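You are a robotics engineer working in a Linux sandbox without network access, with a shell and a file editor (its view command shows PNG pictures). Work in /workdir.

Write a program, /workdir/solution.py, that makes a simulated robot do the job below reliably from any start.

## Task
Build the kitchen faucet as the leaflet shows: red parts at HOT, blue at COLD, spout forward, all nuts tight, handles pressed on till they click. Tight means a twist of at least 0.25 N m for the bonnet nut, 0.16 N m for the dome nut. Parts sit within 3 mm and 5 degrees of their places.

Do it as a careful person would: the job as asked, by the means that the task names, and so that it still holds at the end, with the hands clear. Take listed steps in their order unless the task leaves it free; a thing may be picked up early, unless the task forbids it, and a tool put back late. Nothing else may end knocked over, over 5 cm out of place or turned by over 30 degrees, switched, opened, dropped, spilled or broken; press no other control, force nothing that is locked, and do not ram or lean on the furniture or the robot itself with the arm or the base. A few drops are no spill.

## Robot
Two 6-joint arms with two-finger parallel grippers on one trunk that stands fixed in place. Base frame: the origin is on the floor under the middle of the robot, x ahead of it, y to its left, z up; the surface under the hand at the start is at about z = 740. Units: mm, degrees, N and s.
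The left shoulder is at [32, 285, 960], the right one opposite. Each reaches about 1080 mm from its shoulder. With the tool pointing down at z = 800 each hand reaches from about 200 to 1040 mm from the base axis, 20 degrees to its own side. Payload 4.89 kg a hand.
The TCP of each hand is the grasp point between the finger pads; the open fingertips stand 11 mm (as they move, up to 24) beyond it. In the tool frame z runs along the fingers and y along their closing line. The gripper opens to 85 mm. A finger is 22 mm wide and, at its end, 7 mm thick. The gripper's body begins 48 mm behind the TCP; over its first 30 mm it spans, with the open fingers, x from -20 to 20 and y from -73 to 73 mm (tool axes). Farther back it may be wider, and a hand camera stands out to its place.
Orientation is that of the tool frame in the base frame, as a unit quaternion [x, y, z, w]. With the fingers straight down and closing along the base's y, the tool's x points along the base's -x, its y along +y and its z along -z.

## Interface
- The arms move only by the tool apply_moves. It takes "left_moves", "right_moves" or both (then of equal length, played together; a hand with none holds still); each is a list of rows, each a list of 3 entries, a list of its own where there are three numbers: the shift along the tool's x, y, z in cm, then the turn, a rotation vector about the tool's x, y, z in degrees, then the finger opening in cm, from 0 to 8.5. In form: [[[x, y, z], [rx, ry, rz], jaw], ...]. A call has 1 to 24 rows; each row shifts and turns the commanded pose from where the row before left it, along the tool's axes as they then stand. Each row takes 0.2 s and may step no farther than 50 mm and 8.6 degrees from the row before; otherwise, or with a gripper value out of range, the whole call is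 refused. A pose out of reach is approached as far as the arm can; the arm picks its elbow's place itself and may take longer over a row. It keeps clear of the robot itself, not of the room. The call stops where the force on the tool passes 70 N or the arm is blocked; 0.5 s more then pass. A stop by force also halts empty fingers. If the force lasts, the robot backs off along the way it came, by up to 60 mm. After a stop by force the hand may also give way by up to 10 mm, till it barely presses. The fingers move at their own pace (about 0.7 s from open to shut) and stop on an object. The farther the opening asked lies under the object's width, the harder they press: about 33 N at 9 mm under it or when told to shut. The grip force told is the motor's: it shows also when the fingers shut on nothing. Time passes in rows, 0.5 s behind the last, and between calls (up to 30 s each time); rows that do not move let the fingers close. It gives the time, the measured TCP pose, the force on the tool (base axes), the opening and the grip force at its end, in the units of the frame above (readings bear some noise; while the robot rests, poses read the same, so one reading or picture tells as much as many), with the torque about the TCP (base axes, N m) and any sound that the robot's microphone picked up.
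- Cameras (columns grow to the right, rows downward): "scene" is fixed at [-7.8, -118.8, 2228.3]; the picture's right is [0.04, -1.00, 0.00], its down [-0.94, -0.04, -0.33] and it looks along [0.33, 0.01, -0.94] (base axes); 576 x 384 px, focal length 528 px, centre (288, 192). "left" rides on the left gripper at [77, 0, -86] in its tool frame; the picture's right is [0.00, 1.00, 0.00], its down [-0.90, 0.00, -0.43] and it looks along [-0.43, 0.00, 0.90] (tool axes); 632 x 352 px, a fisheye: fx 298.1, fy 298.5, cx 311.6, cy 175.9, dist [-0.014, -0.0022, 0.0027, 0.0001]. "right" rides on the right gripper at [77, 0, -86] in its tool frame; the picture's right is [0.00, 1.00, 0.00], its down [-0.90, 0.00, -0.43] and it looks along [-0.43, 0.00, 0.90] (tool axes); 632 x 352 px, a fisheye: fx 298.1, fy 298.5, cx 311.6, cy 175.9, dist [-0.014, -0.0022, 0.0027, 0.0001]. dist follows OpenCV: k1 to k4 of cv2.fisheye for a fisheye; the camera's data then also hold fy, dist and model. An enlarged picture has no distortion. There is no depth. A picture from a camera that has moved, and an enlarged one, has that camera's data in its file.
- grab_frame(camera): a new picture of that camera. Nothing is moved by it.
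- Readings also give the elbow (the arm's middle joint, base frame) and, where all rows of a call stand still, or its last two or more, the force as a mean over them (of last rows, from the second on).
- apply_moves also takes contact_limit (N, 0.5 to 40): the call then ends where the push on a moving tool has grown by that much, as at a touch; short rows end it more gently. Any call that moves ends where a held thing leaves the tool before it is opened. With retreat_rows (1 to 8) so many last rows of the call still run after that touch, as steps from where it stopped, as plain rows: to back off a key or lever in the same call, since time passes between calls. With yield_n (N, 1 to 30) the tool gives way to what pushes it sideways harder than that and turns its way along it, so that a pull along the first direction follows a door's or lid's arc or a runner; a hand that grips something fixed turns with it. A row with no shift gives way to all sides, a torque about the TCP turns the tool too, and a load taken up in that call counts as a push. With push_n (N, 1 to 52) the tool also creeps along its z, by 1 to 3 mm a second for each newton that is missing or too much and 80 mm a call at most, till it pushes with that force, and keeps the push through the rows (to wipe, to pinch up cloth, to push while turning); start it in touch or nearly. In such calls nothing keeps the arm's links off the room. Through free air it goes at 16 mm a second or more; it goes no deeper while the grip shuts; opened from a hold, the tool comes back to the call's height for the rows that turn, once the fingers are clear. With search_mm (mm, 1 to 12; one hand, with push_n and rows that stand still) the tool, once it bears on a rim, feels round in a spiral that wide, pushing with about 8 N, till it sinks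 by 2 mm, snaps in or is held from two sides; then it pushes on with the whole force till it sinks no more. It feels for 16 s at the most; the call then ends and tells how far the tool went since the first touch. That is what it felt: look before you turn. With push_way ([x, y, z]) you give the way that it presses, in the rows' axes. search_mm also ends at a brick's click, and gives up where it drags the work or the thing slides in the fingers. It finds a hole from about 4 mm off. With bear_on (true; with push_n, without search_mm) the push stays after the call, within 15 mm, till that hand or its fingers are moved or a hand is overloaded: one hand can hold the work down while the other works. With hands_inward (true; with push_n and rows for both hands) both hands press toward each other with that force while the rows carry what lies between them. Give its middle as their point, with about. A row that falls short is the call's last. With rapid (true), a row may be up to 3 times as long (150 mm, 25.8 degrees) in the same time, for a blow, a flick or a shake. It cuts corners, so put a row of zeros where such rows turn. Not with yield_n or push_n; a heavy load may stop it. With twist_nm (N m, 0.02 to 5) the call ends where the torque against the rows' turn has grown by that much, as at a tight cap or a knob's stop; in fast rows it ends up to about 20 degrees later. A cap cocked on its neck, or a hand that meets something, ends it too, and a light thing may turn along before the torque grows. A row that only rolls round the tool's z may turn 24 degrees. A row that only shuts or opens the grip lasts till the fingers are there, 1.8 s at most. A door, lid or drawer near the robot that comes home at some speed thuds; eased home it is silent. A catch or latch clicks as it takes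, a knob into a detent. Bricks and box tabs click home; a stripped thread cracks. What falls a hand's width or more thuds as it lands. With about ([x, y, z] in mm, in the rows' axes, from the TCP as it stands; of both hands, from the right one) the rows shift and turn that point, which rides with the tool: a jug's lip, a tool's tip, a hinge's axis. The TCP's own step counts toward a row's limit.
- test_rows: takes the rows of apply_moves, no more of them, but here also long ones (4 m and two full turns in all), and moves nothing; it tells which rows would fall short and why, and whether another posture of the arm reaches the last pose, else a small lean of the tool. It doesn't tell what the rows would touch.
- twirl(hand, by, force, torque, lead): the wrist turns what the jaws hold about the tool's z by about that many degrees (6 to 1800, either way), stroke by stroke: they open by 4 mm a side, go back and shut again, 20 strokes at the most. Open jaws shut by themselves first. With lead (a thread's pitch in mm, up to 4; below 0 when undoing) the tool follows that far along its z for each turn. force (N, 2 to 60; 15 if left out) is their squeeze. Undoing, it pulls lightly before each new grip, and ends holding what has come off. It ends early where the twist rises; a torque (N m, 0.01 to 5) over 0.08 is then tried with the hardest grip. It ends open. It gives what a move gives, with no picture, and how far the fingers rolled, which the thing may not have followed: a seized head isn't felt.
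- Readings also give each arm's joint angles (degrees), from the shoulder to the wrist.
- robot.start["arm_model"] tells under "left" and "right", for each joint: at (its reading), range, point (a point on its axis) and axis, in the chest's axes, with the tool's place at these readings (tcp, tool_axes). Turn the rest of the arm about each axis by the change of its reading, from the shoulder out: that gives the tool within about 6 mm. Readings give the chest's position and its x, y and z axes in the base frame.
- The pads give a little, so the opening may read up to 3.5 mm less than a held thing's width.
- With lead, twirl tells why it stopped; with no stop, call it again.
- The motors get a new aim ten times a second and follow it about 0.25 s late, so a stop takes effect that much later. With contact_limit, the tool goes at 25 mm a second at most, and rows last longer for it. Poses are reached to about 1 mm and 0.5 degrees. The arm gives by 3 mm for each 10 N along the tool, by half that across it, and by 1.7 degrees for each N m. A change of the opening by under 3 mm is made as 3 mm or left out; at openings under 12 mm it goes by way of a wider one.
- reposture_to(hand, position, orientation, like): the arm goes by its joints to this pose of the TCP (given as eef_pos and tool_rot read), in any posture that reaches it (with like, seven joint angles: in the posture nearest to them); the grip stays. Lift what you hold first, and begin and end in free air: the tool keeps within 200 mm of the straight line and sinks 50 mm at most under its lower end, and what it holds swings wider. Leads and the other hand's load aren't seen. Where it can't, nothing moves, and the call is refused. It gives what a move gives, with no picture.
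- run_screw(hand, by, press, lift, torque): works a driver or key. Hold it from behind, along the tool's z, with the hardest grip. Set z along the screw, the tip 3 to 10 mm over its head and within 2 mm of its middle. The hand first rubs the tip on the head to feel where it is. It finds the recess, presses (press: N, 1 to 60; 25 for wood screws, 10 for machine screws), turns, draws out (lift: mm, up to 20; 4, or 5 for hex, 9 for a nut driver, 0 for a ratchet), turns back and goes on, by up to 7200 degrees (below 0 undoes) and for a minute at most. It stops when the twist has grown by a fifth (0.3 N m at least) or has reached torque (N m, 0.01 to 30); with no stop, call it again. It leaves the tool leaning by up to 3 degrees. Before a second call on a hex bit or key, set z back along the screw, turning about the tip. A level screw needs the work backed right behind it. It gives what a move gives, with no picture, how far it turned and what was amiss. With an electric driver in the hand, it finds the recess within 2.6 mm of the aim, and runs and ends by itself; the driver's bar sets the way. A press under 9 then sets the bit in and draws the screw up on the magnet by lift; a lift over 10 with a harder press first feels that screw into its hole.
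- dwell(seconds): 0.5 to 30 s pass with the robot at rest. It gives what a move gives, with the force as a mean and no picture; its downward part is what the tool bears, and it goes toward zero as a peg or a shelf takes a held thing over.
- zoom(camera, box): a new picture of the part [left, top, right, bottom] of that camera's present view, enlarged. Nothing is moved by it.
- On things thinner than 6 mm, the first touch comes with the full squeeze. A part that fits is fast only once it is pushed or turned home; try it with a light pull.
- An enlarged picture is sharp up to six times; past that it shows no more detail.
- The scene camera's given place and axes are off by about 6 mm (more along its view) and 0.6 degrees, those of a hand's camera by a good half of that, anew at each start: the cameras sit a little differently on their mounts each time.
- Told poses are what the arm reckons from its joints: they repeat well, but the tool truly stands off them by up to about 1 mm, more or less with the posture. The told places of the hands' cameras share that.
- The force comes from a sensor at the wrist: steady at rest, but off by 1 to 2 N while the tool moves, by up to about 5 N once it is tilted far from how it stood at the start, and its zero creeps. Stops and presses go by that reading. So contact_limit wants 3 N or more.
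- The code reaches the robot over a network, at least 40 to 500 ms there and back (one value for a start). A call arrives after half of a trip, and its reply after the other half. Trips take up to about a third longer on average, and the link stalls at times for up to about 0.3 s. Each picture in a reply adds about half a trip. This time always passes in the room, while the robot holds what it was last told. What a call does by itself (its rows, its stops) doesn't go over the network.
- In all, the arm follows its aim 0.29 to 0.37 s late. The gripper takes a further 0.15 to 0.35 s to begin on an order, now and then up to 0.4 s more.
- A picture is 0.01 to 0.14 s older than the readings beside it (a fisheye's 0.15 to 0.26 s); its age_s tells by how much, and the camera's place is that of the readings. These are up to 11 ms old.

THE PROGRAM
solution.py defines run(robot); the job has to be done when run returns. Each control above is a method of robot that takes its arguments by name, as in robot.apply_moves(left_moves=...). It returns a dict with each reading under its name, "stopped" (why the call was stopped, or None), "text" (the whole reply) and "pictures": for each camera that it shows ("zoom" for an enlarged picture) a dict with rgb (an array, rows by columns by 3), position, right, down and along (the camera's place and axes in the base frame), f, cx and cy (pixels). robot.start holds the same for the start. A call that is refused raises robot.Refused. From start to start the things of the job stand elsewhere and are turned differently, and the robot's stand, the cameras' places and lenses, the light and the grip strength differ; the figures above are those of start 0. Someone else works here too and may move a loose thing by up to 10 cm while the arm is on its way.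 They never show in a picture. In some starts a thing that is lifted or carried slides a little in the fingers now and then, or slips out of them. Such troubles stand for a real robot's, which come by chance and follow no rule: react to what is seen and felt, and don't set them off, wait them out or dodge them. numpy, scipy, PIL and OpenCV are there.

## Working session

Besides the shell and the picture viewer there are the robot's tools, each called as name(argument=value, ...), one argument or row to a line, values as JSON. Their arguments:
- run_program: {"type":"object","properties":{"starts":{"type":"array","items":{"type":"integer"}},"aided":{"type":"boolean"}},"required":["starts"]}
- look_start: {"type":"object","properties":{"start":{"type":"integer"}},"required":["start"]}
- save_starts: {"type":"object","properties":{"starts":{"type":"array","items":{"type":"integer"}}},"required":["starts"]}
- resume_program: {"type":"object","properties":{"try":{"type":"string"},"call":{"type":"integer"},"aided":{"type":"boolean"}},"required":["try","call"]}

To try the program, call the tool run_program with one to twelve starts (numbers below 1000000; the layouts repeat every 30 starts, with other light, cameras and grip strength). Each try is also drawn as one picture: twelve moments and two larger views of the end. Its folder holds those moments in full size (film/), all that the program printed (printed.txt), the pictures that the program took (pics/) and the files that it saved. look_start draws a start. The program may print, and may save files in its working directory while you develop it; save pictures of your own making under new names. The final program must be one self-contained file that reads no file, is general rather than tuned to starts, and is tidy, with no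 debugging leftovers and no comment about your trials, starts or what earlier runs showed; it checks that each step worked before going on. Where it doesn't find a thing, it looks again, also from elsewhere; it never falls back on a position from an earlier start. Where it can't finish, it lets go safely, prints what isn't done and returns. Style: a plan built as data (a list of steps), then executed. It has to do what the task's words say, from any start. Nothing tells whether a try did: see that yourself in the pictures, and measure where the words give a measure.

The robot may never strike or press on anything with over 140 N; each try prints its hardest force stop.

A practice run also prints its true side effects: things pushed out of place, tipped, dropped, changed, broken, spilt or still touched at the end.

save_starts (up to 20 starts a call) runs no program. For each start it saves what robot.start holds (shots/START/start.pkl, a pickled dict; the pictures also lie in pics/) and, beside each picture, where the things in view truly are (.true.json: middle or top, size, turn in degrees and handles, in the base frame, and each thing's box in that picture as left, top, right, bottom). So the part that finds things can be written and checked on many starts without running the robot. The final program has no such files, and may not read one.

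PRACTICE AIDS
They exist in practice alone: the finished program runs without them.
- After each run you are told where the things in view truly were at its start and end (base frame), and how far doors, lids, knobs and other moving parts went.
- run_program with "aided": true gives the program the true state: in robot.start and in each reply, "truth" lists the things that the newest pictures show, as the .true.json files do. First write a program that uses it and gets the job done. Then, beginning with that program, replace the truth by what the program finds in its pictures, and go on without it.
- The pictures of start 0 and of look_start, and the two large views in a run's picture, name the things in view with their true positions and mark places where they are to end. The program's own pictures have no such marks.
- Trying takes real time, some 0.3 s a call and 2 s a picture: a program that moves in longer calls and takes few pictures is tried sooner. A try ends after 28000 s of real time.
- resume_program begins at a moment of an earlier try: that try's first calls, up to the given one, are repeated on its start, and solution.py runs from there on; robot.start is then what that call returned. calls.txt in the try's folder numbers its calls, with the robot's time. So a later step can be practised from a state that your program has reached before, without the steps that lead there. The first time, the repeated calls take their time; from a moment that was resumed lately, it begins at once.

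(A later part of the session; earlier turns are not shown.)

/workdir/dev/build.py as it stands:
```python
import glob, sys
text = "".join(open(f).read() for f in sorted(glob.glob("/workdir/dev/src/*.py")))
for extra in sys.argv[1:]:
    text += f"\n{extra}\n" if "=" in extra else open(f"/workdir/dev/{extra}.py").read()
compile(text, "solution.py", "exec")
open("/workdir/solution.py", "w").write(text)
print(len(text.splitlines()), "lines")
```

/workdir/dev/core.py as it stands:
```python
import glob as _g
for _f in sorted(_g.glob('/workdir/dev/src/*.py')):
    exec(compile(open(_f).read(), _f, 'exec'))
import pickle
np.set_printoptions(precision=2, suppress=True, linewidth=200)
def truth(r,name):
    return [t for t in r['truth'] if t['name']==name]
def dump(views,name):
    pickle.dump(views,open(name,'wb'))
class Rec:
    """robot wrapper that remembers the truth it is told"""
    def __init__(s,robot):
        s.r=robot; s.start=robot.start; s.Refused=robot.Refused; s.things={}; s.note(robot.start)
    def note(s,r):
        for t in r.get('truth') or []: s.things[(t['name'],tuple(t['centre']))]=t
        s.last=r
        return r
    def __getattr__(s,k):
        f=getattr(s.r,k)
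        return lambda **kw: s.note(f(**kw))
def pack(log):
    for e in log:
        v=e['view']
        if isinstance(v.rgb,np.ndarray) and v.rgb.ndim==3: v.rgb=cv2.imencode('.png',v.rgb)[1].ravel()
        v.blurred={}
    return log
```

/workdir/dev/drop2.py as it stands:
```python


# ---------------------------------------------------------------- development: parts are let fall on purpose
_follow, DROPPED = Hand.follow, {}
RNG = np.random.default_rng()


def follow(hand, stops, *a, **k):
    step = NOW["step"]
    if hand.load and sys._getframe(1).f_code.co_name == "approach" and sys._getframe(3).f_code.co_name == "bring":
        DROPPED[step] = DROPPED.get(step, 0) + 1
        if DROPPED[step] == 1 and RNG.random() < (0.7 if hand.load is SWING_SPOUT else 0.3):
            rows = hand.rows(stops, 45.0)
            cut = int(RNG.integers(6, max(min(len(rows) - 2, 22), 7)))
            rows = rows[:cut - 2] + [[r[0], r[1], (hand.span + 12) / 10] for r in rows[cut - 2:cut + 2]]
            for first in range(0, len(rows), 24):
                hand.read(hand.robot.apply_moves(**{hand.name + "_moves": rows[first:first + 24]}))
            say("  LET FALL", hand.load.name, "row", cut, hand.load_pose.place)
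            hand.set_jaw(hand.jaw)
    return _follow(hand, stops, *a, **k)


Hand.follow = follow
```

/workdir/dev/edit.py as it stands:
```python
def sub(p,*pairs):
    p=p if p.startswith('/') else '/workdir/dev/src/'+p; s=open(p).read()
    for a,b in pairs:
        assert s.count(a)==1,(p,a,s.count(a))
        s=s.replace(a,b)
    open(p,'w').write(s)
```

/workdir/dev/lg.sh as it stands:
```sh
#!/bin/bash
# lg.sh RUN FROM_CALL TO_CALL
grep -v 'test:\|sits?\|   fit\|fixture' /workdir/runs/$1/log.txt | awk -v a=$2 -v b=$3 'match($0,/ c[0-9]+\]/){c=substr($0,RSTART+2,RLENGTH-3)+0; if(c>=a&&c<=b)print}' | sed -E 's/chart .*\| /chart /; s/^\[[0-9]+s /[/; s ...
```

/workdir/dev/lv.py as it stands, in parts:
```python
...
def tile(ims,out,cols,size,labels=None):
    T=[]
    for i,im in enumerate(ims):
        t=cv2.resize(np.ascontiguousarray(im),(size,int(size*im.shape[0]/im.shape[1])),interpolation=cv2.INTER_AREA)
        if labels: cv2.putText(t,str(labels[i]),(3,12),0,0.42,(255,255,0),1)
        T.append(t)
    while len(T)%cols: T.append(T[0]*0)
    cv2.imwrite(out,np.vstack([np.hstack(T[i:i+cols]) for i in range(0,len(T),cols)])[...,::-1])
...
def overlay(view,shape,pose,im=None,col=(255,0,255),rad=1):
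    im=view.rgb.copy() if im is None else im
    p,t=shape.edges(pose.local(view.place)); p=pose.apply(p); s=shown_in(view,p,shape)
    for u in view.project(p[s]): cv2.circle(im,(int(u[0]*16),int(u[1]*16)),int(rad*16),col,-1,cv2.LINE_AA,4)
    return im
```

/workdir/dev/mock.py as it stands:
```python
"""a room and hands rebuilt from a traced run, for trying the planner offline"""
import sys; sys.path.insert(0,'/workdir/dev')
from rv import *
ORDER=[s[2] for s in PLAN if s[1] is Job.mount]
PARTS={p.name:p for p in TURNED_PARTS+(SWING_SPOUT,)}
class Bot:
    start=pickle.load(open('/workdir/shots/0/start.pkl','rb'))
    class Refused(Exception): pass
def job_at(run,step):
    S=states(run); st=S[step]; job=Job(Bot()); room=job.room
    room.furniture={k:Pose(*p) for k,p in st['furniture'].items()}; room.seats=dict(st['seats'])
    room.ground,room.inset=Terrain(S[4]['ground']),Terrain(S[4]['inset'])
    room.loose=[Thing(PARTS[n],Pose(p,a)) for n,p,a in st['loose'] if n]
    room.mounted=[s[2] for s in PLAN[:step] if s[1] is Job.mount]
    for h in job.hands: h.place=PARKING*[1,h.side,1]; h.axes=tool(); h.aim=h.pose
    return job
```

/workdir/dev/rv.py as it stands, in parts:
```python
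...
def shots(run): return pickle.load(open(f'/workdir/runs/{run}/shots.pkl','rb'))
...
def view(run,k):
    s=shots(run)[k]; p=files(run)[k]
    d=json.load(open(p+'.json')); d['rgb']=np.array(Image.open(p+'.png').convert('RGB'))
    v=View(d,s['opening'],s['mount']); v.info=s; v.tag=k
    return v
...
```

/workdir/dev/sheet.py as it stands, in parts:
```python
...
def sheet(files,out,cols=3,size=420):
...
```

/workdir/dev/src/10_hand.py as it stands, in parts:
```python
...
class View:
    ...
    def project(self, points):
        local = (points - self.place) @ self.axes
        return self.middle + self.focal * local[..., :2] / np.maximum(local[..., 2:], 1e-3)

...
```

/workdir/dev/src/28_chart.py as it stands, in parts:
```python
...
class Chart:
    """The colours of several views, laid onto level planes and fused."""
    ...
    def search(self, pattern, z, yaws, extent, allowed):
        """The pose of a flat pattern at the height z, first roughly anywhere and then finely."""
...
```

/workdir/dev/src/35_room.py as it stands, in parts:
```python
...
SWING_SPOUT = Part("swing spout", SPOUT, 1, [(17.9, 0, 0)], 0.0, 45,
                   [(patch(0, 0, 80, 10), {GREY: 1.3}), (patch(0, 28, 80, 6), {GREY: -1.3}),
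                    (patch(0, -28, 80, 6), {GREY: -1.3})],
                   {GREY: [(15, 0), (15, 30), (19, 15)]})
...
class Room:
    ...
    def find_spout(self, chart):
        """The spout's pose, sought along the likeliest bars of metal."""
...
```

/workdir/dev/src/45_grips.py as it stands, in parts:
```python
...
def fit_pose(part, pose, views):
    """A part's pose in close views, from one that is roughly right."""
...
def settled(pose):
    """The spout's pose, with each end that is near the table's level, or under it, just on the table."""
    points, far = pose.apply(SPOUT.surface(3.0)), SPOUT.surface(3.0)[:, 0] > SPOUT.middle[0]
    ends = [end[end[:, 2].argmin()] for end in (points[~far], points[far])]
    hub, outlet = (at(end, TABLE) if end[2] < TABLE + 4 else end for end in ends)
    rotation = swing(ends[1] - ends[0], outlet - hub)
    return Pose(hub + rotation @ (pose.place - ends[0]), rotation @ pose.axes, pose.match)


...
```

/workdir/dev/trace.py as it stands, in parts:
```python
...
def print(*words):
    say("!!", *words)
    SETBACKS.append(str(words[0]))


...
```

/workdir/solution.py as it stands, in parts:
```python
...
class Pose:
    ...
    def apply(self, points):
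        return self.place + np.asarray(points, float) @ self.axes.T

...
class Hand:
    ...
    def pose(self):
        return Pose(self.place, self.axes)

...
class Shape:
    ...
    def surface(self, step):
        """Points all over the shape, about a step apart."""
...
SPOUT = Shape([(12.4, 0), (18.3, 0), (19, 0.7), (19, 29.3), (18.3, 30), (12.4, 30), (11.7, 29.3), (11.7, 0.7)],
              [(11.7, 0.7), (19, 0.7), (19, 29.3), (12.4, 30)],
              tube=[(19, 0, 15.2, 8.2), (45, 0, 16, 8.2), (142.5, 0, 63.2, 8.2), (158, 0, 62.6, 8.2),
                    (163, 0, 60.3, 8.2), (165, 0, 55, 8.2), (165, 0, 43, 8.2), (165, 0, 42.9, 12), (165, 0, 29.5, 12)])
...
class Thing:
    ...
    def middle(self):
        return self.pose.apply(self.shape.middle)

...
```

```bash
cd /workdir; python3 - <<'E'
import sys; sys.path.insert(0,'dev')
from edit import sub
sub('45_grips.py',
('''    points, far = pose.apply(SPOUT.surface(3.0)), SPOUT.surface(3.0)[:, 0] > SPOUT.middle[0]
    ends = [end[end[:, 2].argmin()] for end in (points[~far], points[far])]
''','''    points, along = pose.apply(SPOUT.surface(3.0)), SPOUT.surface(3.0)[:, 0]
    ends = [end[end[:, 2].argmin()] for end in (points[along < 20], points[along > 150])]
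'''))
E
cp solution.py /tmp/solution_v1_clean.py
cat > dev/short.py <<'E'


# ---------------------------------------------------------------- development: the spout alone
PLAN = PLAN[:4] + PLAN[18:21]
E
sed 's/(0.7 if hand.load is SWING_SPOUT else 0.3)/(hand.load is SWING_SPOUT)/' dev/drop2.py > dev/drop3.py
python3 dev/build.py trace short drop3 ATTEMPTS=5; awk 'length>120' dev/src/*.py | wc -l; python3 -c "
import sys; sys.path.insert(0,'/workdir/dev')
from core import *
print([s[0] for s in PLAN[18:21]])"
```

```text
2142 lines
0
['mount the slip ring at POST', 'clear the way for the spout', 'mount the swing spout at POST']
```

run_program(
  starts=[219,249,240,241,244,246,261,265],
  aided=true,
)

```text
start 219: the program ran to its end; ended at 524 s after 277 calls; force stops 0; side effects: none; picture: runs/039_start219/film.png
truly, at the start (base frame, mm): faucet body middle [474.0, 16.0, 789.0], turned -92.0 degrees; seat washer middle [490.0, 333.0, 743.0], turned -170.0 degrees; hot cartridge middle [345.0, -60.0, 763.0], turned -168.0 degrees; valve cover middle [535.0, 243.0, 758.0], turned -124.0 degrees; seat washer middle [481.0, -187.0, 743.0], turned 8.0 degrees; cold cartridge middle [299.0, 374.0, 763.0], turned -105.0 degrees; valve cover middle [545.0, -279.0, 758.0], turned 65.0 degrees; slip ring middle [270.0, 142.0, 757.0], turned -90.0 degrees; swing spout middle [406.0, -370.0, 755.0], turned 137.0 degrees; slip ring middle [269.0, 72.0, 757.0], turned -90.0 degrees; bonnet nut middle [407.0, 289.0, 747.0], turned -112.0 degrees; hot handle middle [289.0, -245.0, 753.0], turned -83.0 degrees; bonnet nut middle [394.0, -217.0, 747.0], turned 150.0 degrees; cold handle middle [251.0, 309.0, 753.0], turned -119.0 degrees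; dome nut middle [342.0, 454.0, 751.0], turned 163.0 degrees; leaflet middle [730.0, 72.0, 873.0], turned -86.0 degrees
truly, at the end (base frame, mm): faucet body middle [474.0, 16.0, 789.0], turned -92.0 degrees; seat washer middle [490.0, 333.0, 743.0], turned -170.0 degrees; hot cartridge middle [345.0, -60.0, 763.0], turned -168.0 degrees; valve cover middle [535.0, 243.0, 758.0], turned -124.0 degrees; seat washer middle [481.0, -187.0, 743.0], turned 8.0 degrees; cold cartridge middle [299.0, 374.0, 763.0], turned -105.0 degrees; valve cover middle [545.0, -279.0, 758.0], turned 65.0 degrees; slip ring middle [270.0, 142.0, 757.0], turned -90.0 degrees; swing spout middle [394.0, 18.0, 829.0], turned -91.0 degrees; slip ring middle [474.0, 15.0, 792.0], turned -107.0 degrees; bonnet nut middle [407.0, 289.0, 747.0], turned -112.0 degrees; hot handle middle [289.0, -245.0, 753.0], turned -83.0 degrees; bonnet nut middle [394.0, -217.0, 747.0], turned 150.0 degrees; cold handle middle [251.0, 309.0, 753.0], turned -119.0 degrees; dome nut middle [342.0, 454.0, 751.0], turned 163.0 degrees; spout rest middle [476.0, -410.0, 763.0], turned -80.0 degrees
1 setbacks; The faucet is built.; real 755 cpu 136 MB 400

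start 249: the program ran to its end; ended at 778 s after 359 calls; force stops 0; side effects: none; picture: runs/039_start249/film.png
truly, at the start (base frame, mm): faucet body middle [474.0, 16.0, 789.0], turned -92.0 degrees; seat washer middle [490.0, 333.0, 743.0], turned -170.0 degrees; hot cartridge middle [345.0, -60.0, 763.0], turned -168.0 degrees; valve cover middle [535.0, 243.0, 758.0], turned -124.0 degrees; seat washer middle [481.0, -187.0, 743.0], turned 8.0 degrees; cold cartridge middle [299.0, 374.0, 763.0], turned -105.0 degrees; valve cover middle [545.0, -279.0, 758.0], turned 65.0 degrees; slip ring middle [270.0, 142.0, 757.0], turned -90.0 degrees; swing spout middle [406.0, -370.0, 755.0], turned 137.0 degrees; slip ring middle [269.0, 72.0, 757.0], turned -90.0 degrees; bonnet nut middle [407.0, 289.0, 747.0], turned -112.0 degrees; hot handle middle [289.0, -245.0, 753.0], turned -83.0 degrees; bonnet nut middle [394.0, -217.0, 747.0], turned 150.0 degrees; cold handle middle [251.0, 309.0, 753.0], turned -119.0 degrees; dome nut middle [342.0, 454.0, 751.0], turned 163.0 degrees; spout rest middle [475.0, -410.0, 763.0], turned -80.0 degrees
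truly, at the end (base frame, mm): faucet body middle [474.0, 16.0, 789.0], turned -92.0 degrees; seat washer middle [490.0, 333.0, 743.0], turned -170.0 degrees; hot cartridge middle [345.0, -60.0, 763.0], turned -168.0 degrees; valve cover middle [535.0, 243.0, 758.0], turned -124.0 degrees; seat washer middle [481.0, -187.0, 743.0], turned 8.0 degrees; cold cartridge middle [299.0, 374.0, 763.0], turned -105.0 degrees; valve cover middle [545.0, -279.0, 758.0], turned 65.0 degrees; slip ring middle [270.0, 142.0, 757.0], turned -90.0 degrees; swing spout middle [394.0, 18.0, 829.0], turned -92.0 degrees; slip ring middle [474.0, 16.0, 792.0], turned -107.0 degrees; bonnet nut middle [407.0, 289.0, 747.0], turned -112.0 degrees; hot handle middle [289.0, -245.0, 753.0], turned -83.0 degrees; bonnet nut middle [394.0, -217.0, 747.0], turned 150.0 degrees; cold handle middle [251.0, 309.0, 753.0], turned -119.0 degrees; dome nut middle [342.0, 454.0, 751.0], turned 163.0 degrees; spout rest middle [475.0, -409.0, 763.0], turned -81.0 degrees
2 setbacks; The faucet is built.; real 1030 cpu 208 MB 402

start 240: the program ran to its end; ended at 536 s after 277 calls; force stops 0; side effects: none; picture: runs/039_start240/film.png
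truly, at the start (base frame, mm): faucet body middle [550.0, -6.0, 789.0], turned -92.0 degrees; seat washer middle [649.0, 276.0, 743.0], turned 86.0 degrees; hot cartridge middle [448.0, -299.0, 763.0], turned 35.0 degrees; valve cover middle [539.0, 249.0, 758.0], turned -104.0 degrees; seat washer middle [422.0, -232.0, 743.0], turned -57.0 degrees; cold cartridge middle [433.0, 389.0, 763.0], turned -40.0 degrees; valve cover middle [737.0, -255.0, 758.0], turned 166.0 degrees; slip ring middle [386.0, 95.0, 757.0], turned -90.0 degrees; swing spout middle [669.0, -508.0, 775.0], turned 0.0 degrees; slip ring middle [386.0, 25.0, 757.0], turned -90.0 degrees; bonnet nut middle [386.0, 233.0, 747.0], turned -74.0 degrees; hot handle middle [368.0, -357.0, 753.0], turned -131.0 degrees; bonnet nut middle [356.0, -142.0, 747.0], turned -54.0 degrees; cold handle middle [444.0, 307.0, 753.0], turned -100.0 degrees; dome nut middle [675.0, 349.0, 751.0], turned -85.0 degrees; spout rest middle [620.0, -428.0, 763.0], turned -105.0 degrees
truly, at the end (base frame, mm): faucet body middle [550.0, -6.0, 789.0], turned -92.0 degrees; seat washer middle [649.0, 276.0, 743.0], turned 86.0 degrees; hot cartridge middle [448.0, -299.0, 763.0], turned 35.0 degrees; valve cover middle [539.0, 249.0, 758.0], turned -104.0 degrees; seat washer middle [422.0, -232.0, 743.0], turned -57.0 degrees; cold cartridge middle [433.0, 389.0, 763.0], turned -40.0 degrees; valve cover middle [737.0, -255.0, 758.0], turned 166.0 degrees; slip ring middle [386.0, 95.0, 757.0], turned -90.0 degrees; swing spout middle [470.0, -3.0, 829.0], turned -92.0 degrees; slip ring middle [550.0, -7.0, 792.0], turned -105.0 degrees; bonnet nut middle [386.0, 233.0, 747.0], turned -74.0 degrees; hot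 handle middle [368.0, -357.0, 753.0], turned -131.0 degrees; bonnet nut middle [356.0, -142.0, 747.0], turned -54.0 degrees; cold handle middle [444.0, 307.0, 753.0], turned -100.0 degrees; dome nut middle [675.0, 349.0, 751.0], turned -85.0 degrees; spout rest middle [620.0, -429.0, 763.0], turned -105.0 degrees
1 setbacks; The faucet is built.; real 722 cpu 130 MB 406

start 241: the program ran to its end; ended at 1115 s after 541 calls; force stops 0; side effects: none; picture: runs/039_start241/film.png
truly, at the start (base frame, mm): faucet body middle [515.0, 100.0, 789.0], turned -90.0 degrees; seat washer middle [352.0, 426.0, 743.0], turned 96.0 degrees; hot cartridge middle [630.0, -205.0, 763.0], turned 61.0 degrees; valve cover middle [451.0, 528.0, 758.0], turned 106.0 degrees; seat washer middle [516.0, -146.0, 743.0], turned -146.0 degrees; cold cartridge middle [389.0, 101.0, 763.0], turned 150.0 degrees; valve cover middle [660.0, -66.0, 758.0], turned 164.0 degrees; slip ring middle [305.0, 168.0, 757.0], turned -85.0 degrees; swing spout middle [358.0, -317.0, 775.0], turned -72.0 degrees; slip ring middle [311.0, 98.0, 757.0], turned -85.0 degrees; bonnet nut middle [502.0, 356.0, 747.0], turned -47.0 degrees; hot handle middle [335.0, -184.0, 753.0], turned -61.0 degrees; bonnet nut middle [309.0, -78.0, 747.0], turned -133.0 degrees; cold handle middle [421.0, 414.0, 753.0], turned 17.0 degrees; dome nut middle [522.0, 438.0, 751.0], turned 104.0 degrees; leaflet middle [767.0, 207.0, 873.0], turned -78.0 degrees
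truly, at the end (base frame, mm): faucet body middle [515.0, 100.0, 789.0], turned -90.0 degrees; seat washer middle [352.0, 426.0, 743.0], turned 96.0 degrees; hot cartridge middle [630.0, -205.0, 763.0], turned 61.0 degrees; valve cover middle [451.0, 528.0, 758.0], turned 106.0 degrees; seat washer middle [516.0, -146.0, 743.0], turned -146.0 degrees; cold cartridge middle [389.0, 101.0, 763.0], turned 150.0 degrees; valve cover middle [660.0, -66.0, 758.0], turned 164.0 degrees; slip ring middle [305.0, 168.0, 757.0], turned -85.0 degrees; swing spout middle [435.0, 100.0, 829.0], turned -90.0 degrees; slip ring middle [516.0, 100.0, 792.0], turned -99.0 degrees; bonnet nut middle [502.0, 356.0, 747.0], turned -47.0 degrees; hot handle middle [335.0, -184.0, 753.0], turned -61.0 degrees; bonnet nut middle [309.0, -78.0, 747.0], turned -133.0 degrees; cold handle middle [421.0, 414.0, 753.0], turned 17.0 degrees; dome nut middle [522.0, 438.0, 751.0], turned 104.0 degrees; spout rest middle [463.0, -308.0, 763.0], turned -64.0 degrees
4 setbacks; The faucet is built.; real 1406 cpu 368 MB 397

start 244: the program ran to its end; ended at 671 s after 300 calls; force stops 0; side effects: none; picture: runs/039_start244/film.png
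truly, at the start (base frame, mm): faucet body middle [598.0, -31.0, 789.0], turned -88.0 degrees; seat washer middle [575.0, 169.0, 743.0], turned -144.0 degrees; hot cartridge middle [691.0, -252.0, 763.0], turned 101.0 degrees; valve cover middle [653.0, 205.0, 758.0], turned 169.0 degrees; seat washer middle [453.0, -72.0, 743.0], turned -178.0 degrees; cold cartridge middle [381.0, 373.0, 763.0], turned -108.0 degrees; valve cover middle [343.0, -292.0, 758.0], turned -62.0 degrees; slip ring middle [398.0, 74.0, 757.0], turned -86.0 degrees; swing spout middle [606.0, -357.0, 787.0], turned -112.0 degrees; slip ring middle [403.0, 4.0, 757.0], turned -86.0 degrees; bonnet nut middle [580.0, 205.0, 747.0], turned -103.0 degrees; hot handle middle [352.0, -158.0, 753.0], turned 75.0 degrees; bonnet nut middle [437.0, -191.0, 747.0], turned -8.0 degrees; cold handle middle [376.0, 222.0, 753.0], turned 101.0 degrees; dome nut middle [593.0, 419.0, 751.0], turned -21.0 degrees; spout rest middle [622.0, -325.0, 763.0], turned -95.0 degrees
truly, at the end (base frame, mm): faucet body middle [598.0, -31.0, 789.0], turned -88.0 degrees; seat washer middle [575.0, 169.0, 743.0], turned -144.0 degrees; hot cartridge middle [691.0, -252.0, 763.0], turned 101.0 degrees; valve cover middle [653.0, 205.0, 758.0], turned 169.0 degrees; seat washer middle [453.0, -72.0, 743.0], turned -178.0 degrees; cold cartridge middle [381.0, 373.0, 763.0], turned -108.0 degrees; valve cover middle [343.0, -292.0, 758.0], turned -62.0 degrees; slip ring middle [398.0, 74.0, 757.0], turned -86.0 degrees; swing spout middle [519.0, -34.0, 829.0], turned -88.0 degrees; slip ring middle [599.0, -31.0, 792.0], turned -101.0 degrees; bonnet nut middle [580.0, 205.0, 747.0], turned -103.0 degrees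; hot handle middle [352.0, -158.0, 753.0], turned 75.0 degrees; bonnet nut middle [437.0, -191.0, 747.0], turned -8.0 degrees; cold handle middle [376.0, 222.0, 753.0], turned 101.0 degrees; dome nut middle [593.0, 419.0, 751.0], turned -21.0 degrees; spout rest middle [622.0, -325.0, 763.0], turned -95.0 degrees
1 setbacks; The faucet is built.; real 873 cpu 153 MB 396

start 246: the program ran to its end; ended at 816 s after 353 calls; force stops 0; side effects: none; picture: runs/039_start246/film.png
truly, at the start (base frame, mm): faucet body middle [735.0, 9.0, 789.0], turned -103.0 degrees; seat washer middle [529.0, -228.0, 743.0], turned -119.0 degrees; hot cartridge middle [842.0, -243.0, 763.0], turned -159.0 degrees; valve cover middle [710.0, 395.0, 758.0], turned 119.0 degrees; seat washer middle [752.0, -247.0, 743.0], turned -22.0 degrees; cold cartridge middle [544.0, 192.0, 763.0], turned -95.0 degrees; valve cover middle [767.0, -488.0, 758.0], turned 77.0 degrees; slip ring middle [555.0, 3.0, 757.0], turned -87.0 degrees; swing spout middle [860.0, -311.0, 755.0], turned 168.0 degrees; slip ring middle [559.0, -67.0, 757.0], turned -87.0 degrees; bonnet nut middle [701.0, 225.0, 747.0], turned -77.0 degrees; hot handle middle [606.0, -381.0, 753.0], turned -112.0 degrees; bonnet nut middle [603.0, -284.0, 747.0], turned -125.0 degrees; cold handle middle [602.0, 320.0, 753.0], turned -86.0 degrees; dome nut middle [777.0, 321.0, 751.0], turned -24.0 degrees; washer board middle [557.0, -32.0, 747.0], turned -87.0 degrees
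truly, at the end (base frame, mm): faucet body middle [735.0, 9.0, 789.0], turned -103.0 degrees; seat washer middle [529.0, -228.0, 743.0], turned -119.0 degrees; hot cartridge middle [842.0, -244.0, 763.0], turned -158.0 degrees; valve cover middle [710.0, 395.0, 758.0], turned 119.0 degrees; seat washer middle [752.0, -247.0, 743.0], turned -22.0 degrees; cold cartridge middle [544.0, 192.0, 763.0], turned -95.0 degrees; valve cover middle [767.0, -488.0, 758.0], turned 77.0 degrees; slip ring middle [736.0, 8.0, 792.0], turned -99.0 degrees; swing spout middle [657.0, 26.0, 829.0], turned -103.0 degrees; slip ring middle [559.0, -67.0, 757.0], turned -87.0 degrees; bonnet nut middle [701.0, 225.0, 747.0], turned -77.0 degrees; hot handle middle [606.0, -381.0, 753.0], turned -112.0 degrees; bonnet nut middle [603.0, -284.0, 747.0], turned -125.0 degrees; cold handle middle [602.0, 320.0, 753.0], turned -86.0 degrees; dome nut middle [777.0, 321.0, 751.0], turned -24.0 degrees
2 setbacks; The faucet is built.; real 1015 cpu 191 MB 400

start 261: the program ran to its end; ended at 631 s after 342 calls; force stops 0; side effects: none; picture: runs/039_start261/film.png
truly, at the start (base frame, mm): faucet body middle [504.0, -32.0, 789.0], turned -89.0 degrees; seat washer middle [318.0, -217.0, 743.0], turned 89.0 degrees; hot cartridge middle [400.0, -387.0, 763.0], turned 135.0 degrees; valve cover middle [460.0, 386.0, 758.0], turned 38.0 degrees; seat washer middle [381.0, -54.0, 749.0], turned 169.0 degrees; cold cartridge middle [547.0, 183.0, 763.0], turned -109.0 degrees; valve cover middle [577.0, -260.0, 758.0], turned -136.0 degrees; slip ring middle [356.0, 18.0, 757.0], turned -93.0 degrees; swing spout middle [676.0, -474.0, 755.0], turned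 10.0 degrees; slip ring middle [353.0, -52.0, 757.0], turned -93.0 degrees; bonnet nut middle [451.0, 208.0, 747.0], turned 3.0 degrees; hot handle middle [309.0, -414.0, 753.0], turned -75.0 degrees; bonnet nut middle [473.0, -307.0, 747.0], turned 38.0 degrees; cold handle middle [350.0, 177.0, 753.0], turned 60.0 degrees; dome nut middle [681.0, 314.0, 751.0], turned 120.0 degrees; spout rest middle [632.0, -379.0, 763.0], turned -81.0 degrees
truly, at the end (base frame, mm): faucet body middle [504.0, -32.0, 789.0], turned -89.0 degrees; seat washer middle [318.0, -217.0, 743.0], turned 89.0 degrees; hot cartridge middle [400.0, -387.0, 763.0], turned 135.0 degrees; valve cover middle [460.0, 386.0, 758.0], turned 38.0 degrees; seat washer middle [381.0, -54.0, 749.0], turned 169.0 degrees; cold cartridge middle [547.0, 183.0, 763.0], turned -109.0 degrees; valve cover middle [577.0, -260.0, 758.0], turned -136.0 degrees; slip ring middle [356.0, 299.0, 742.0], turned -84.0 degrees; swing spout middle [424.0, -33.0, 829.0], turned -89.0 degrees; slip ring middle [505.0, -32.0, 792.0], turned -108.0 degrees; bonnet nut middle [451.0, 208.0, 747.0], turned 3.0 degrees; hot handle middle [309.0, -414.0, 753.0], turned -75.0 degrees; bonnet nut middle [473.0, -307.0, 747.0], turned 38.0 degrees; cold handle middle [350.0, 177.0, 753.0], turned 60.0 degrees; dome nut middle [681.0, 314.0, 751.0], turned 120.0 degrees; spout rest middle [632.0, -379.0, 763.0], turned -81.0 degrees
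1 setbacks; The faucet is built.; real 900 cpu 169 MB 406

start 265: the program ran to its end; ended at 3617 s after 1190 calls; force stops 0; side effects: none; picture: runs/039_start265/film.png
truly, at the start (base frame, mm): faucet body middle [705.0, -82.0, 789.0], turned -95.0 degrees; seat washer middle [617.0, 196.0, 743.0], turned -32.0 degrees; hot cartridge middle [480.0, -432.0, 763.0], turned -5.0 degrees; valve cover middle [632.0, 345.0, 758.0], turned -147.0 degrees; seat washer middle [499.0, -247.0, 743.0], turned -127.0 degrees; cold cartridge middle [534.0, -47.0, 763.0], turned 4.0 degrees; valve cover middle [651.0, -299.0, 758.0], turned 11.0 degrees; slip ring middle [438.0, 4.0, 757.0], turned -85.0 degrees; swing spout middle [815.0, -511.0, 755.0], turned 42.0 degrees; slip ring middle [444.0, -65.0, 757.0], turned -85.0 degrees; bonnet nut middle [685.0, 168.0, 747.0], turned -138.0 degrees; hot handle middle [465.0, -361.0, 753.0], turned 17.0 degrees; bonnet nut middle [580.0, -295.0, 747.0], turned 93.0 degrees; cold handle middle [542.0, 167.0, 753.0], turned 176.0 degrees; dome nut middle [746.0, 197.0, 751.0], turned -3.0 degrees; washer board middle [441.0, -30.0, 747.0], turned -85.0 degrees
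truly, at the end (base frame, mm): faucet body middle [705.0, -82.0, 789.0], turned -95.0 degrees; seat washer middle [617.0, 196.0, 743.0], turned -32.0 degrees; hot cartridge middle [480.0, -432.0, 763.0], turned -5.0 degrees; valve cover middle [632.0, 345.0, 758.0], turned -147.0 degrees; seat washer middle [499.0, -247.0, 743.0], turned -127.0 degrees; cold cartridge middle [534.0, -47.0, 763.0], turned 4.0 degrees; valve cover middle [647.0, -318.0, 758.0], turned 9.0 degrees; slip ring middle [438.0, 4.0, 757.0], turned -85.0 degrees; swing spout middle [692.0, -299.0, 755.0], turned 110.0 degrees; slip ring middle [705.0, -82.0, 792.0], turned -90.0 degrees; bonnet nut middle [685.0, 168.0, 747.0], turned -138.0 degrees; hot handle middle [465.0, -361.0, 753.0], turned 17.0 degrees; bonnet nut middle [556.0, -306.0, 747.0], turned 93.0 degrees; cold handle middle [542.0, 167.0, 753.0], turned 176.0 degrees; dome nut middle [746.0, 197.0, 751.0], turned -3.0 degrees; spout rest middle [691.0, -525.0, 763.0], turned -72.0 degrees
5 setbacks; Not done: mount the swing spout at POST; real 4697 cpu 1912 MB 400
```

```bash
cd /workdir; grep -E '!!|LET FALL|inspect|NO OPTION|set down' runs/039_start265/log.txt | sed -E 's/^\[[0-9]+s /[/; s/\. +/ /g; s/ +/ /g' | cut -c1-130 | sed -n '4,24p'; echo; grep -E '!!|LET FALL|inspect|NO OPTION|set down' runs/039_start241/log.txt | sed -E 's/^\[[0-9]+s /[/; s/\. +/ /g; s/ +/ /g' | cut -c1-130 | sed -n '4,24p'; grep '!!' runs/039_start24[69]/log.txt | cut -c1-150; grep -m2 -A0 'c2[0-9][0-9]\].*chart' runs/039_start265/log.txt | grep -o 'swing_spout[^a-z]*'; python3 - <<'E'
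import sys; sys.path.insert(0,'/workdir/dev')
from cv import *
run='039_start265'; S=shots(run)
import re
L=[l for l in open(f'runs/{run}/log.txt') if '   fit' in l and l.count(',')==2]
ks=[int(x) for x in re.search(r'v([\d,]+)',L[1]).group(1).split(',')]; print(ks)
sheet([(run,k) for k in ks],'/tmp/t.png',3,420)
E
```

```text
[c143] inspect [ 819.3 -598.2 761.8] tilt 95.8 m 0.76 true [815.0, -511.0, 755.0] tilt 97 (cpu 34)
[c155] set down [ 888.1 -430.3 747.7] tilt 22.7 m 0.39 tool tilt 49 yaw -60 
[c165] inspect [ 886.4 -432.7 743.3] tilt 10.5 m 1.02 true [817.0, -383.0, 766.0] tilt 12 (cpu 14)
[c175] LET FALL swing spout row 13 [ 748.2 -163.3 841.9]
[c176] !! mount the swing spout at POST: the swing spout slipped out of the right hand
[c236] inspect [701.5 -84.5 761 ] tilt 8.7 m 0.29 true [712.0, -214.0, 801.0] tilt 11 (cpu 34)
[c245] inspect [ 648.1 -309.3 758.2] tilt 16.5 m 0.18 true [712.0, -214.0, 801.0] tilt 11 (cpu 35)
[c293] inspect [731.5 197.2 756.9] tilt 64.7 m 0.00 true [712.0, -214.0, 801.0] tilt 11 (cpu 30)
[c305] inspect [ 742.7 -157.1 753.4] tilt 21.7 m 0.00 true [712.0, -214.0, 801.0] tilt 11 (cpu 30)
[c315] inspect [ 787.1 -240.9 805.4] tilt 169.6 m 0.89 true [712.0, -214.0, 801.0] tilt 11 (cpu 30)
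[c323] !! mount the swing spout at POST: the fingers do not hold the swing spout
[c383] inspect [701.6 -84.8 761.3] tilt 7.7 m 0.29 true [712.0, -214.0, 801.0] tilt 11 (cpu 32)
[c394] inspect [787.5 672.3 754.1] tilt 51.4 m 0.00 true [712.0, -214.0, 801.0] tilt 11 (cpu 32)
[c440] inspect [ 654.1 -307.7 760 ] tilt 28.0 m 0.20 true [712.0, -214.0, 801.0] tilt 11 (cpu 33)
[c450] inspect [ 755.7 -194.6 771.4] tilt 17.0 m 0.00 true [712.0, -214.0, 801.0] tilt 11 (cpu 30)
[c499] inspect [771.4 679.3 760 ] tilt 51.5 m 0.00 true [712.0, -214.0, 801.0] tilt 11 (cpu 32)
[c510] inspect [ 742.4 -166.3 762.5] tilt 5.3 m 0.00 true [712.0, -214.0, 801.0] tilt 11 (cpu 31)
[c519] inspect [538.5 -61.1 746.1] tilt 19.7 m 0.00 true [712.0, -214.0, 801.0] tilt 11 (cpu 30)
[c528] inspect [542 -49.9 741 ] tilt 3.9 m 0.00 true [712.0, -214.0, 801.0] tilt 11 (cpu 32)
[c537] inspect [440 -2.3 743.9] tilt 13.7 m 0.39 true [712.0, -214.0, 801.0] tilt 11 (cpu 32)
[c546] inspect [440.9 -2.5 743.9] tilt 13.9 m 0.38 true [712.0, -214.0, 801.0] tilt 11 (cpu 31)

[c144] inspect [ 441.3 -291.2 759.3] tilt 16.4 m 0.96 true [358.0, -317.0, 775.0] tilt 17 (cpu 16)
[c153] LET FALL swing spout row 9 [ 432.3 -217.4 816 ]
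[c154] !! mount the swing spout at POST: the swing spout slipped out of the right hand
[c215] inspect [513.6 97 764.5] tilt 6.2 m 0.25 true [369.0, -285.0, 755.0] tilt 96 (cpu 31)
[c226] inspect [ 436.2 -227.2 761 ] tilt 94.1 m 0.80 true [369.0, -285.0, 755.0] tilt 96 (cpu 15)
[c240] set down [ 505.5 -480 745.5] tilt 22.9 m 0.17 tool tilt 39 yaw -0 
[c249] inspect [ 505.8 -480 743.7] tilt 11.6 m 1.02 true [423.0, -499.0, 766.0] tilt 12 (cpu 16)
[c258] !! mount the swing spout at POST: the swing spout slipped out of the right hand
[c319] inspect [513.5 96.1 764.7] tilt 7.6 m 0.26 true [440.0, -501.0, 755.0] tilt 90 (cpu 30)
[c331] inspect [ 518.3 -460.9 758.9] tilt 89.5 m 0.73 true [440.0, -501.0, 755.0] tilt 90 (cpu 30)
[c337] !! mount the swing spout at POST: the fingers are stopped short of the swing spout
[c397] inspect [513.5 97.6 764.3] tilt 5.6 m 0.30 true [440.0, -501.0, 755.0] tilt 90 (cpu 31)
[c408] inspect [ 518.6 -461.6 758.9] tilt 87.6 m 0.74 true [440.0, -501.0, 755.0] tilt 90 (cpu 30)
[c414] !! mount the swing spout at POST: the fingers are stopped short of the swing spout
[c474] inspect [513.7 97.5 763.8] tilt 6.0 m 0.27 true [440.0, -501.0, 755.0] tilt 90 (cpu 32)
[c486] inspect [ 518.3 -460.6 759.6] tilt 91.4 m 0.72 true [440.0, -501.0, 755.0] tilt 90 (cpu 31)
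[c499] set down [ 538.5 -420.1 748.3] tilt 26.9 m 0.51 tool tilt 25 yaw 40 
[c508] inspect [ 542.1 -420.4 743.4] tilt 10.8 m 1.00 true [478.0, -477.0, 766.0] tilt 12 (cpu 15)
[c541] !! The faucet is built.
runs/039_start246/log.txt:[321s c150] !! mount the swing spout at POST: the fingers are stopped short of the swing spout
runs/039_start246/log.txt:[591s c254] !! mount the swing spout at POST: the swing spout slipped out of the right hand
runs/039_start246/log.txt:[816s c353] !! The faucet is built.
runs/039_start249/log.txt:[310s c154] !! mount the swing spout at POST: the swing spout slipped out of the right hand
runs/039_start249/log.txt:[555s c257] !! mount the swing spout at POST: the swing spout slipped out of the right hand
runs/039_start249/log.txt:[778s c359] !! The faucet is built.
swing_spout[ 648. -309.]0.59 
swing_spout[733. 200.]0.47 
[48, 49, 50]
```

View /tmp/t.png

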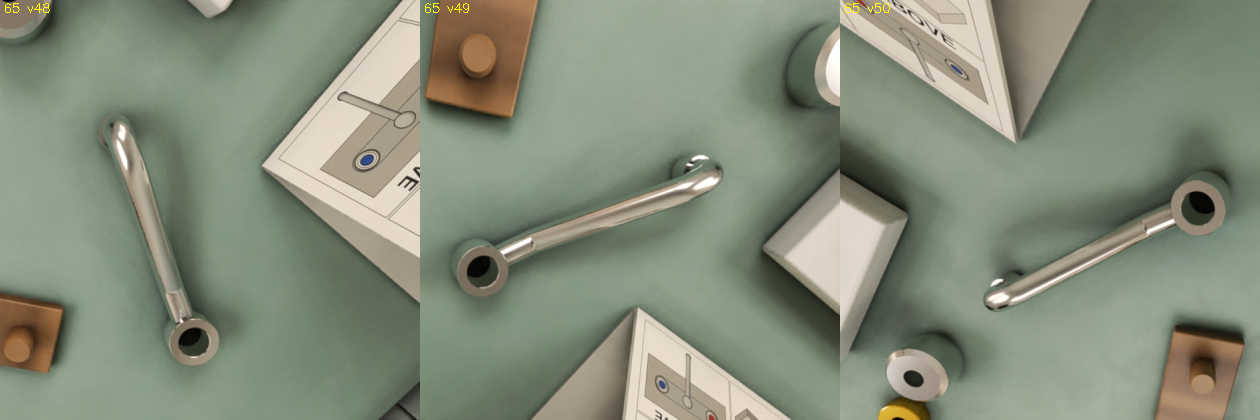

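```bash
cd /workdir; dev/lg.sh 039_start249 144 154 140; grep -E '^(14[6-9]|15[0-4]) ' runs/039_start249/moves.txt | grep -v view | cut -c1-150; echo; dev/lg.sh 039_start246 143 150 140; grep -E '^(14[6-9]|150) ' runs/039_start246/moves.txt | grep -v view | cut -c1-130; echo; dev/lg.sh 039_start241 250 258 140; dev/lg.sh 039_start241 331 337 140; grep -E '^(33[3-7]) ' runs/039_start241/moves.txt | grep -v view | cut -c1-130; python3 - <<'E'
import sys; sys.path.insert(0,'/workdir/dev')
from cv import *
import re
ims=[]
for run,call in (('039_start241',331),('039_start246',None),('039_start249',None)):
    L=[l for l in open(f'runs/{run}/log.txt') if '   fit' in l and l.count(',')==2 and (call is None or f'c{call}]' in l)]
    ks=[int(x) for x in re.search(r'v([\d,]+)',L[0]).group(1).split(',')]; V=[view(run,k) for k in ks]
    k0=max(k for k in range(ks[0]) if k>=11 and all(abs(view(run,k-i).place[2]-1166)<6 for i in (0,5,11))) if call else 11
    room=job_at(run,6).room; C=Chart([view(run,k) for k in range(k0-11,k0+1)]); 
    for v,m in zip(C.views,[shots(run)[-1]['mount']]*12): pass
    g=room.find_spout(C); p=fit_pose(SWING_SPOUT,g,V); print(run,ks,p.place,round(p.match,2),p.apply([79,0,36.]),np.round(p.axes[2],2))
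    pickle.dump((ks,g.place,g.axes,p.place,p.axes),open(f'/tmp/{run}.pkl','wb'))
    ims+=[cv2.getRectSubPix(overlay(v,SPOUT,p),(int(v.rgb.shape[1]*0.8),)*2,tuple(map(float,v.project(p.apply(SPOUT.middle))))) for v in V]
tile(ims,'/tmp/t.png',3,400)
E
```

```text
[c147] last [ 492.5 -371.3 760 ] tilt 92.2 m 0.90 moved 1.6 v46 
[c150] straddle right [ 492.3 -371.5 761.4] tilt 94.2 m 0.66 tool [ 449.9 -357.2 774.4] yaw 22 tilt 42 jaw 25 v46 
[c152] grasp open 18.0 held [-28.1 -10.1 29.4] m 0.53 slant 52 able ['left', 'right'] (cpu 39)
[c154] stop: apply_moves stopped in row 20 (right hand): the held thing left the tool; the commanded pose is now the measured one
[c154] !! mount the swing spout at POST: the swing spout slipped out of the right hand
146 292.1 right 2 aim [ 439.6 -332.6  804. ] off [0. 0. 0.] jaw 24.9 24.8 F [1.1, -0.3, 0.5] 0.0  
148 296.9 right 14 aim [ 449.9 -356.7  774. ] off [-0.9 -0.5  0.4] jaw 24.9 24.4 F [1.2, 0.0, 0.9] 0.0 {'contact_limit': 6.0} 
149 298.1 right 1 aim [ 449.9 -356.7  774. ] off [-0.9 -0.4  0.5] jaw 24.9 24.4 F [1.3, 0.0, 0.5] 0.1 {'contact_limit': 6.0} 
150 299.2 right 1 aim [ 449.9 -356.7  774. ] off [-0.  -0.5  0.4] jaw 24.9 24.8 F [0.9, 0.1, 1.1] 0.0 {'contact_limit': 6.0} 
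151 300.8 right 1 aim [ 449.9 -356.8  774.1] off [ 0.1 -0.4  0.4] jaw 0.0 18.0 F [1.2, -0.6, 1.3] 43.7  
154 310.1 right 24 aim [ 507.8 -539.7  812.6] off [-7.6 25.7 16.8] jaw 0.0 0.0 F [0.0, 1.0, -0.5] 34.7  stopped in row 20 (right hand): the held thing

[c143] inspect [ 774.6 -333.5 759.3] tilt 90.8 m 1.03 true [860.0, -311.0, 755.0] tilt 90 (cpu 18)
[c147] last [ 774.9 -333.1 759.3] tilt 90.8 m 1.13 moved 0.5 v46 
[c150] !! mount the swing spout at POST: the fingers are stopped short of the swing spout
146 312.8 right 8 aim [ 854.3 -288.7  808. ] off [0.4 0.3 0.1] jaw 24.9 24.8 F [0.6, 0.0, 0.9] 0.1  
148 317.9 right 14 aim [ 851.9 -308.8  771.7] off [0.7 2.7 5.3] jaw 24.9 24.8 F [1.0, -0.6, 0.4] 0.1 {'contact_limit': 6.0} stoppe
149 319.4 right 2 aim [ 851.9 -308.8  771.7] off [0.7 2.6 5.4] jaw 24.9 24.8 F [1.6, 0.0, 2.8] 0.1 {'contact_limit': 6.0} stopped 
150 321.0 right 2 aim [ 851.9 -308.8  771.7] off [0.5 2.5 5.3] jaw 24.9 24.8 F [1.6, -0.7, 0.6] 0.1 {'contact_limit': 6.0} stopped

[c253] last [ 504.9 -480.5 743.7] tilt 11.6 m 1.05 moved 1.0 v73 
[c254] straddle right [ 505.2 -480 743.4] tilt 12.1 m 1.00 tool [ 440.3 -494 770 ] yaw -165 tilt 12 jaw 32 v73 
[c256] grasp open 18.1 held [60.2 0.5 38.5] m 0.89 slant 1 able ['left', 'right'] (cpu 17)
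[c258] stop: apply_moves stopped in row 11 (right hand): the held thing left the tool; the commanded pose is now the measured one
[c258] !! mount the swing spout at POST: the swing spout slipped out of the right hand
[c331] inspect [ 518.3 -460.9 758.9] tilt 89.5 m 0.73 true [440.0, -501.0, 755.0] tilt 90 (cpu 30)
[c337] !! mount the swing spout at POST: the fingers are stopped short of the swing spout
333 655.9 right 20 aim [ 432.1 -520.   807.6] off [-0.2 -0.7  0.5] jaw 31.9 32.1 F [0.4, 0.9, -0.3] 0.0  
335 660.2 right 15 aim [ 442.1 -502.   769.5] off [-0.4 -1.2  1.8] jaw 31.9 32.1 F [0.6, 1.0, 0.9] 0.0 {'contact_limit': 6.0} stop
336 661.6 right 1 aim [ 442.1 -502.   769.5] off [-0.5 -1.3  1.8] jaw 31.9 32.1 F [0.1, 0.7, 0.4] 0.1 {'contact_limit': 6.0} stopp
337 662.6 right 1 aim [ 442.1 -502.   769.5] off [-0.4 -1.3  1.7] jaw 31.9 32.1 F [-0.3, -0.8, 5.9] 0.1 {'contact_limit': 6.0} 
039_start241 [92, 93, 94] [ 444.7 -315.4  770.5] 0.1 [ 366.6 -277.5  773.4] [-0.3  0.7  0.7]
039_start246 [43, 44, 45] [ 774.6 -333.5  759.2] 1.04 [ 859.1 -314.1  755.6] [-0. -1. -0.]
039_start249 [43, 44, 45] [ 493.8 -370.5  760. ] 0.6 [ 407.1 -370.2  755.6] [-0.  1. -0.]
```

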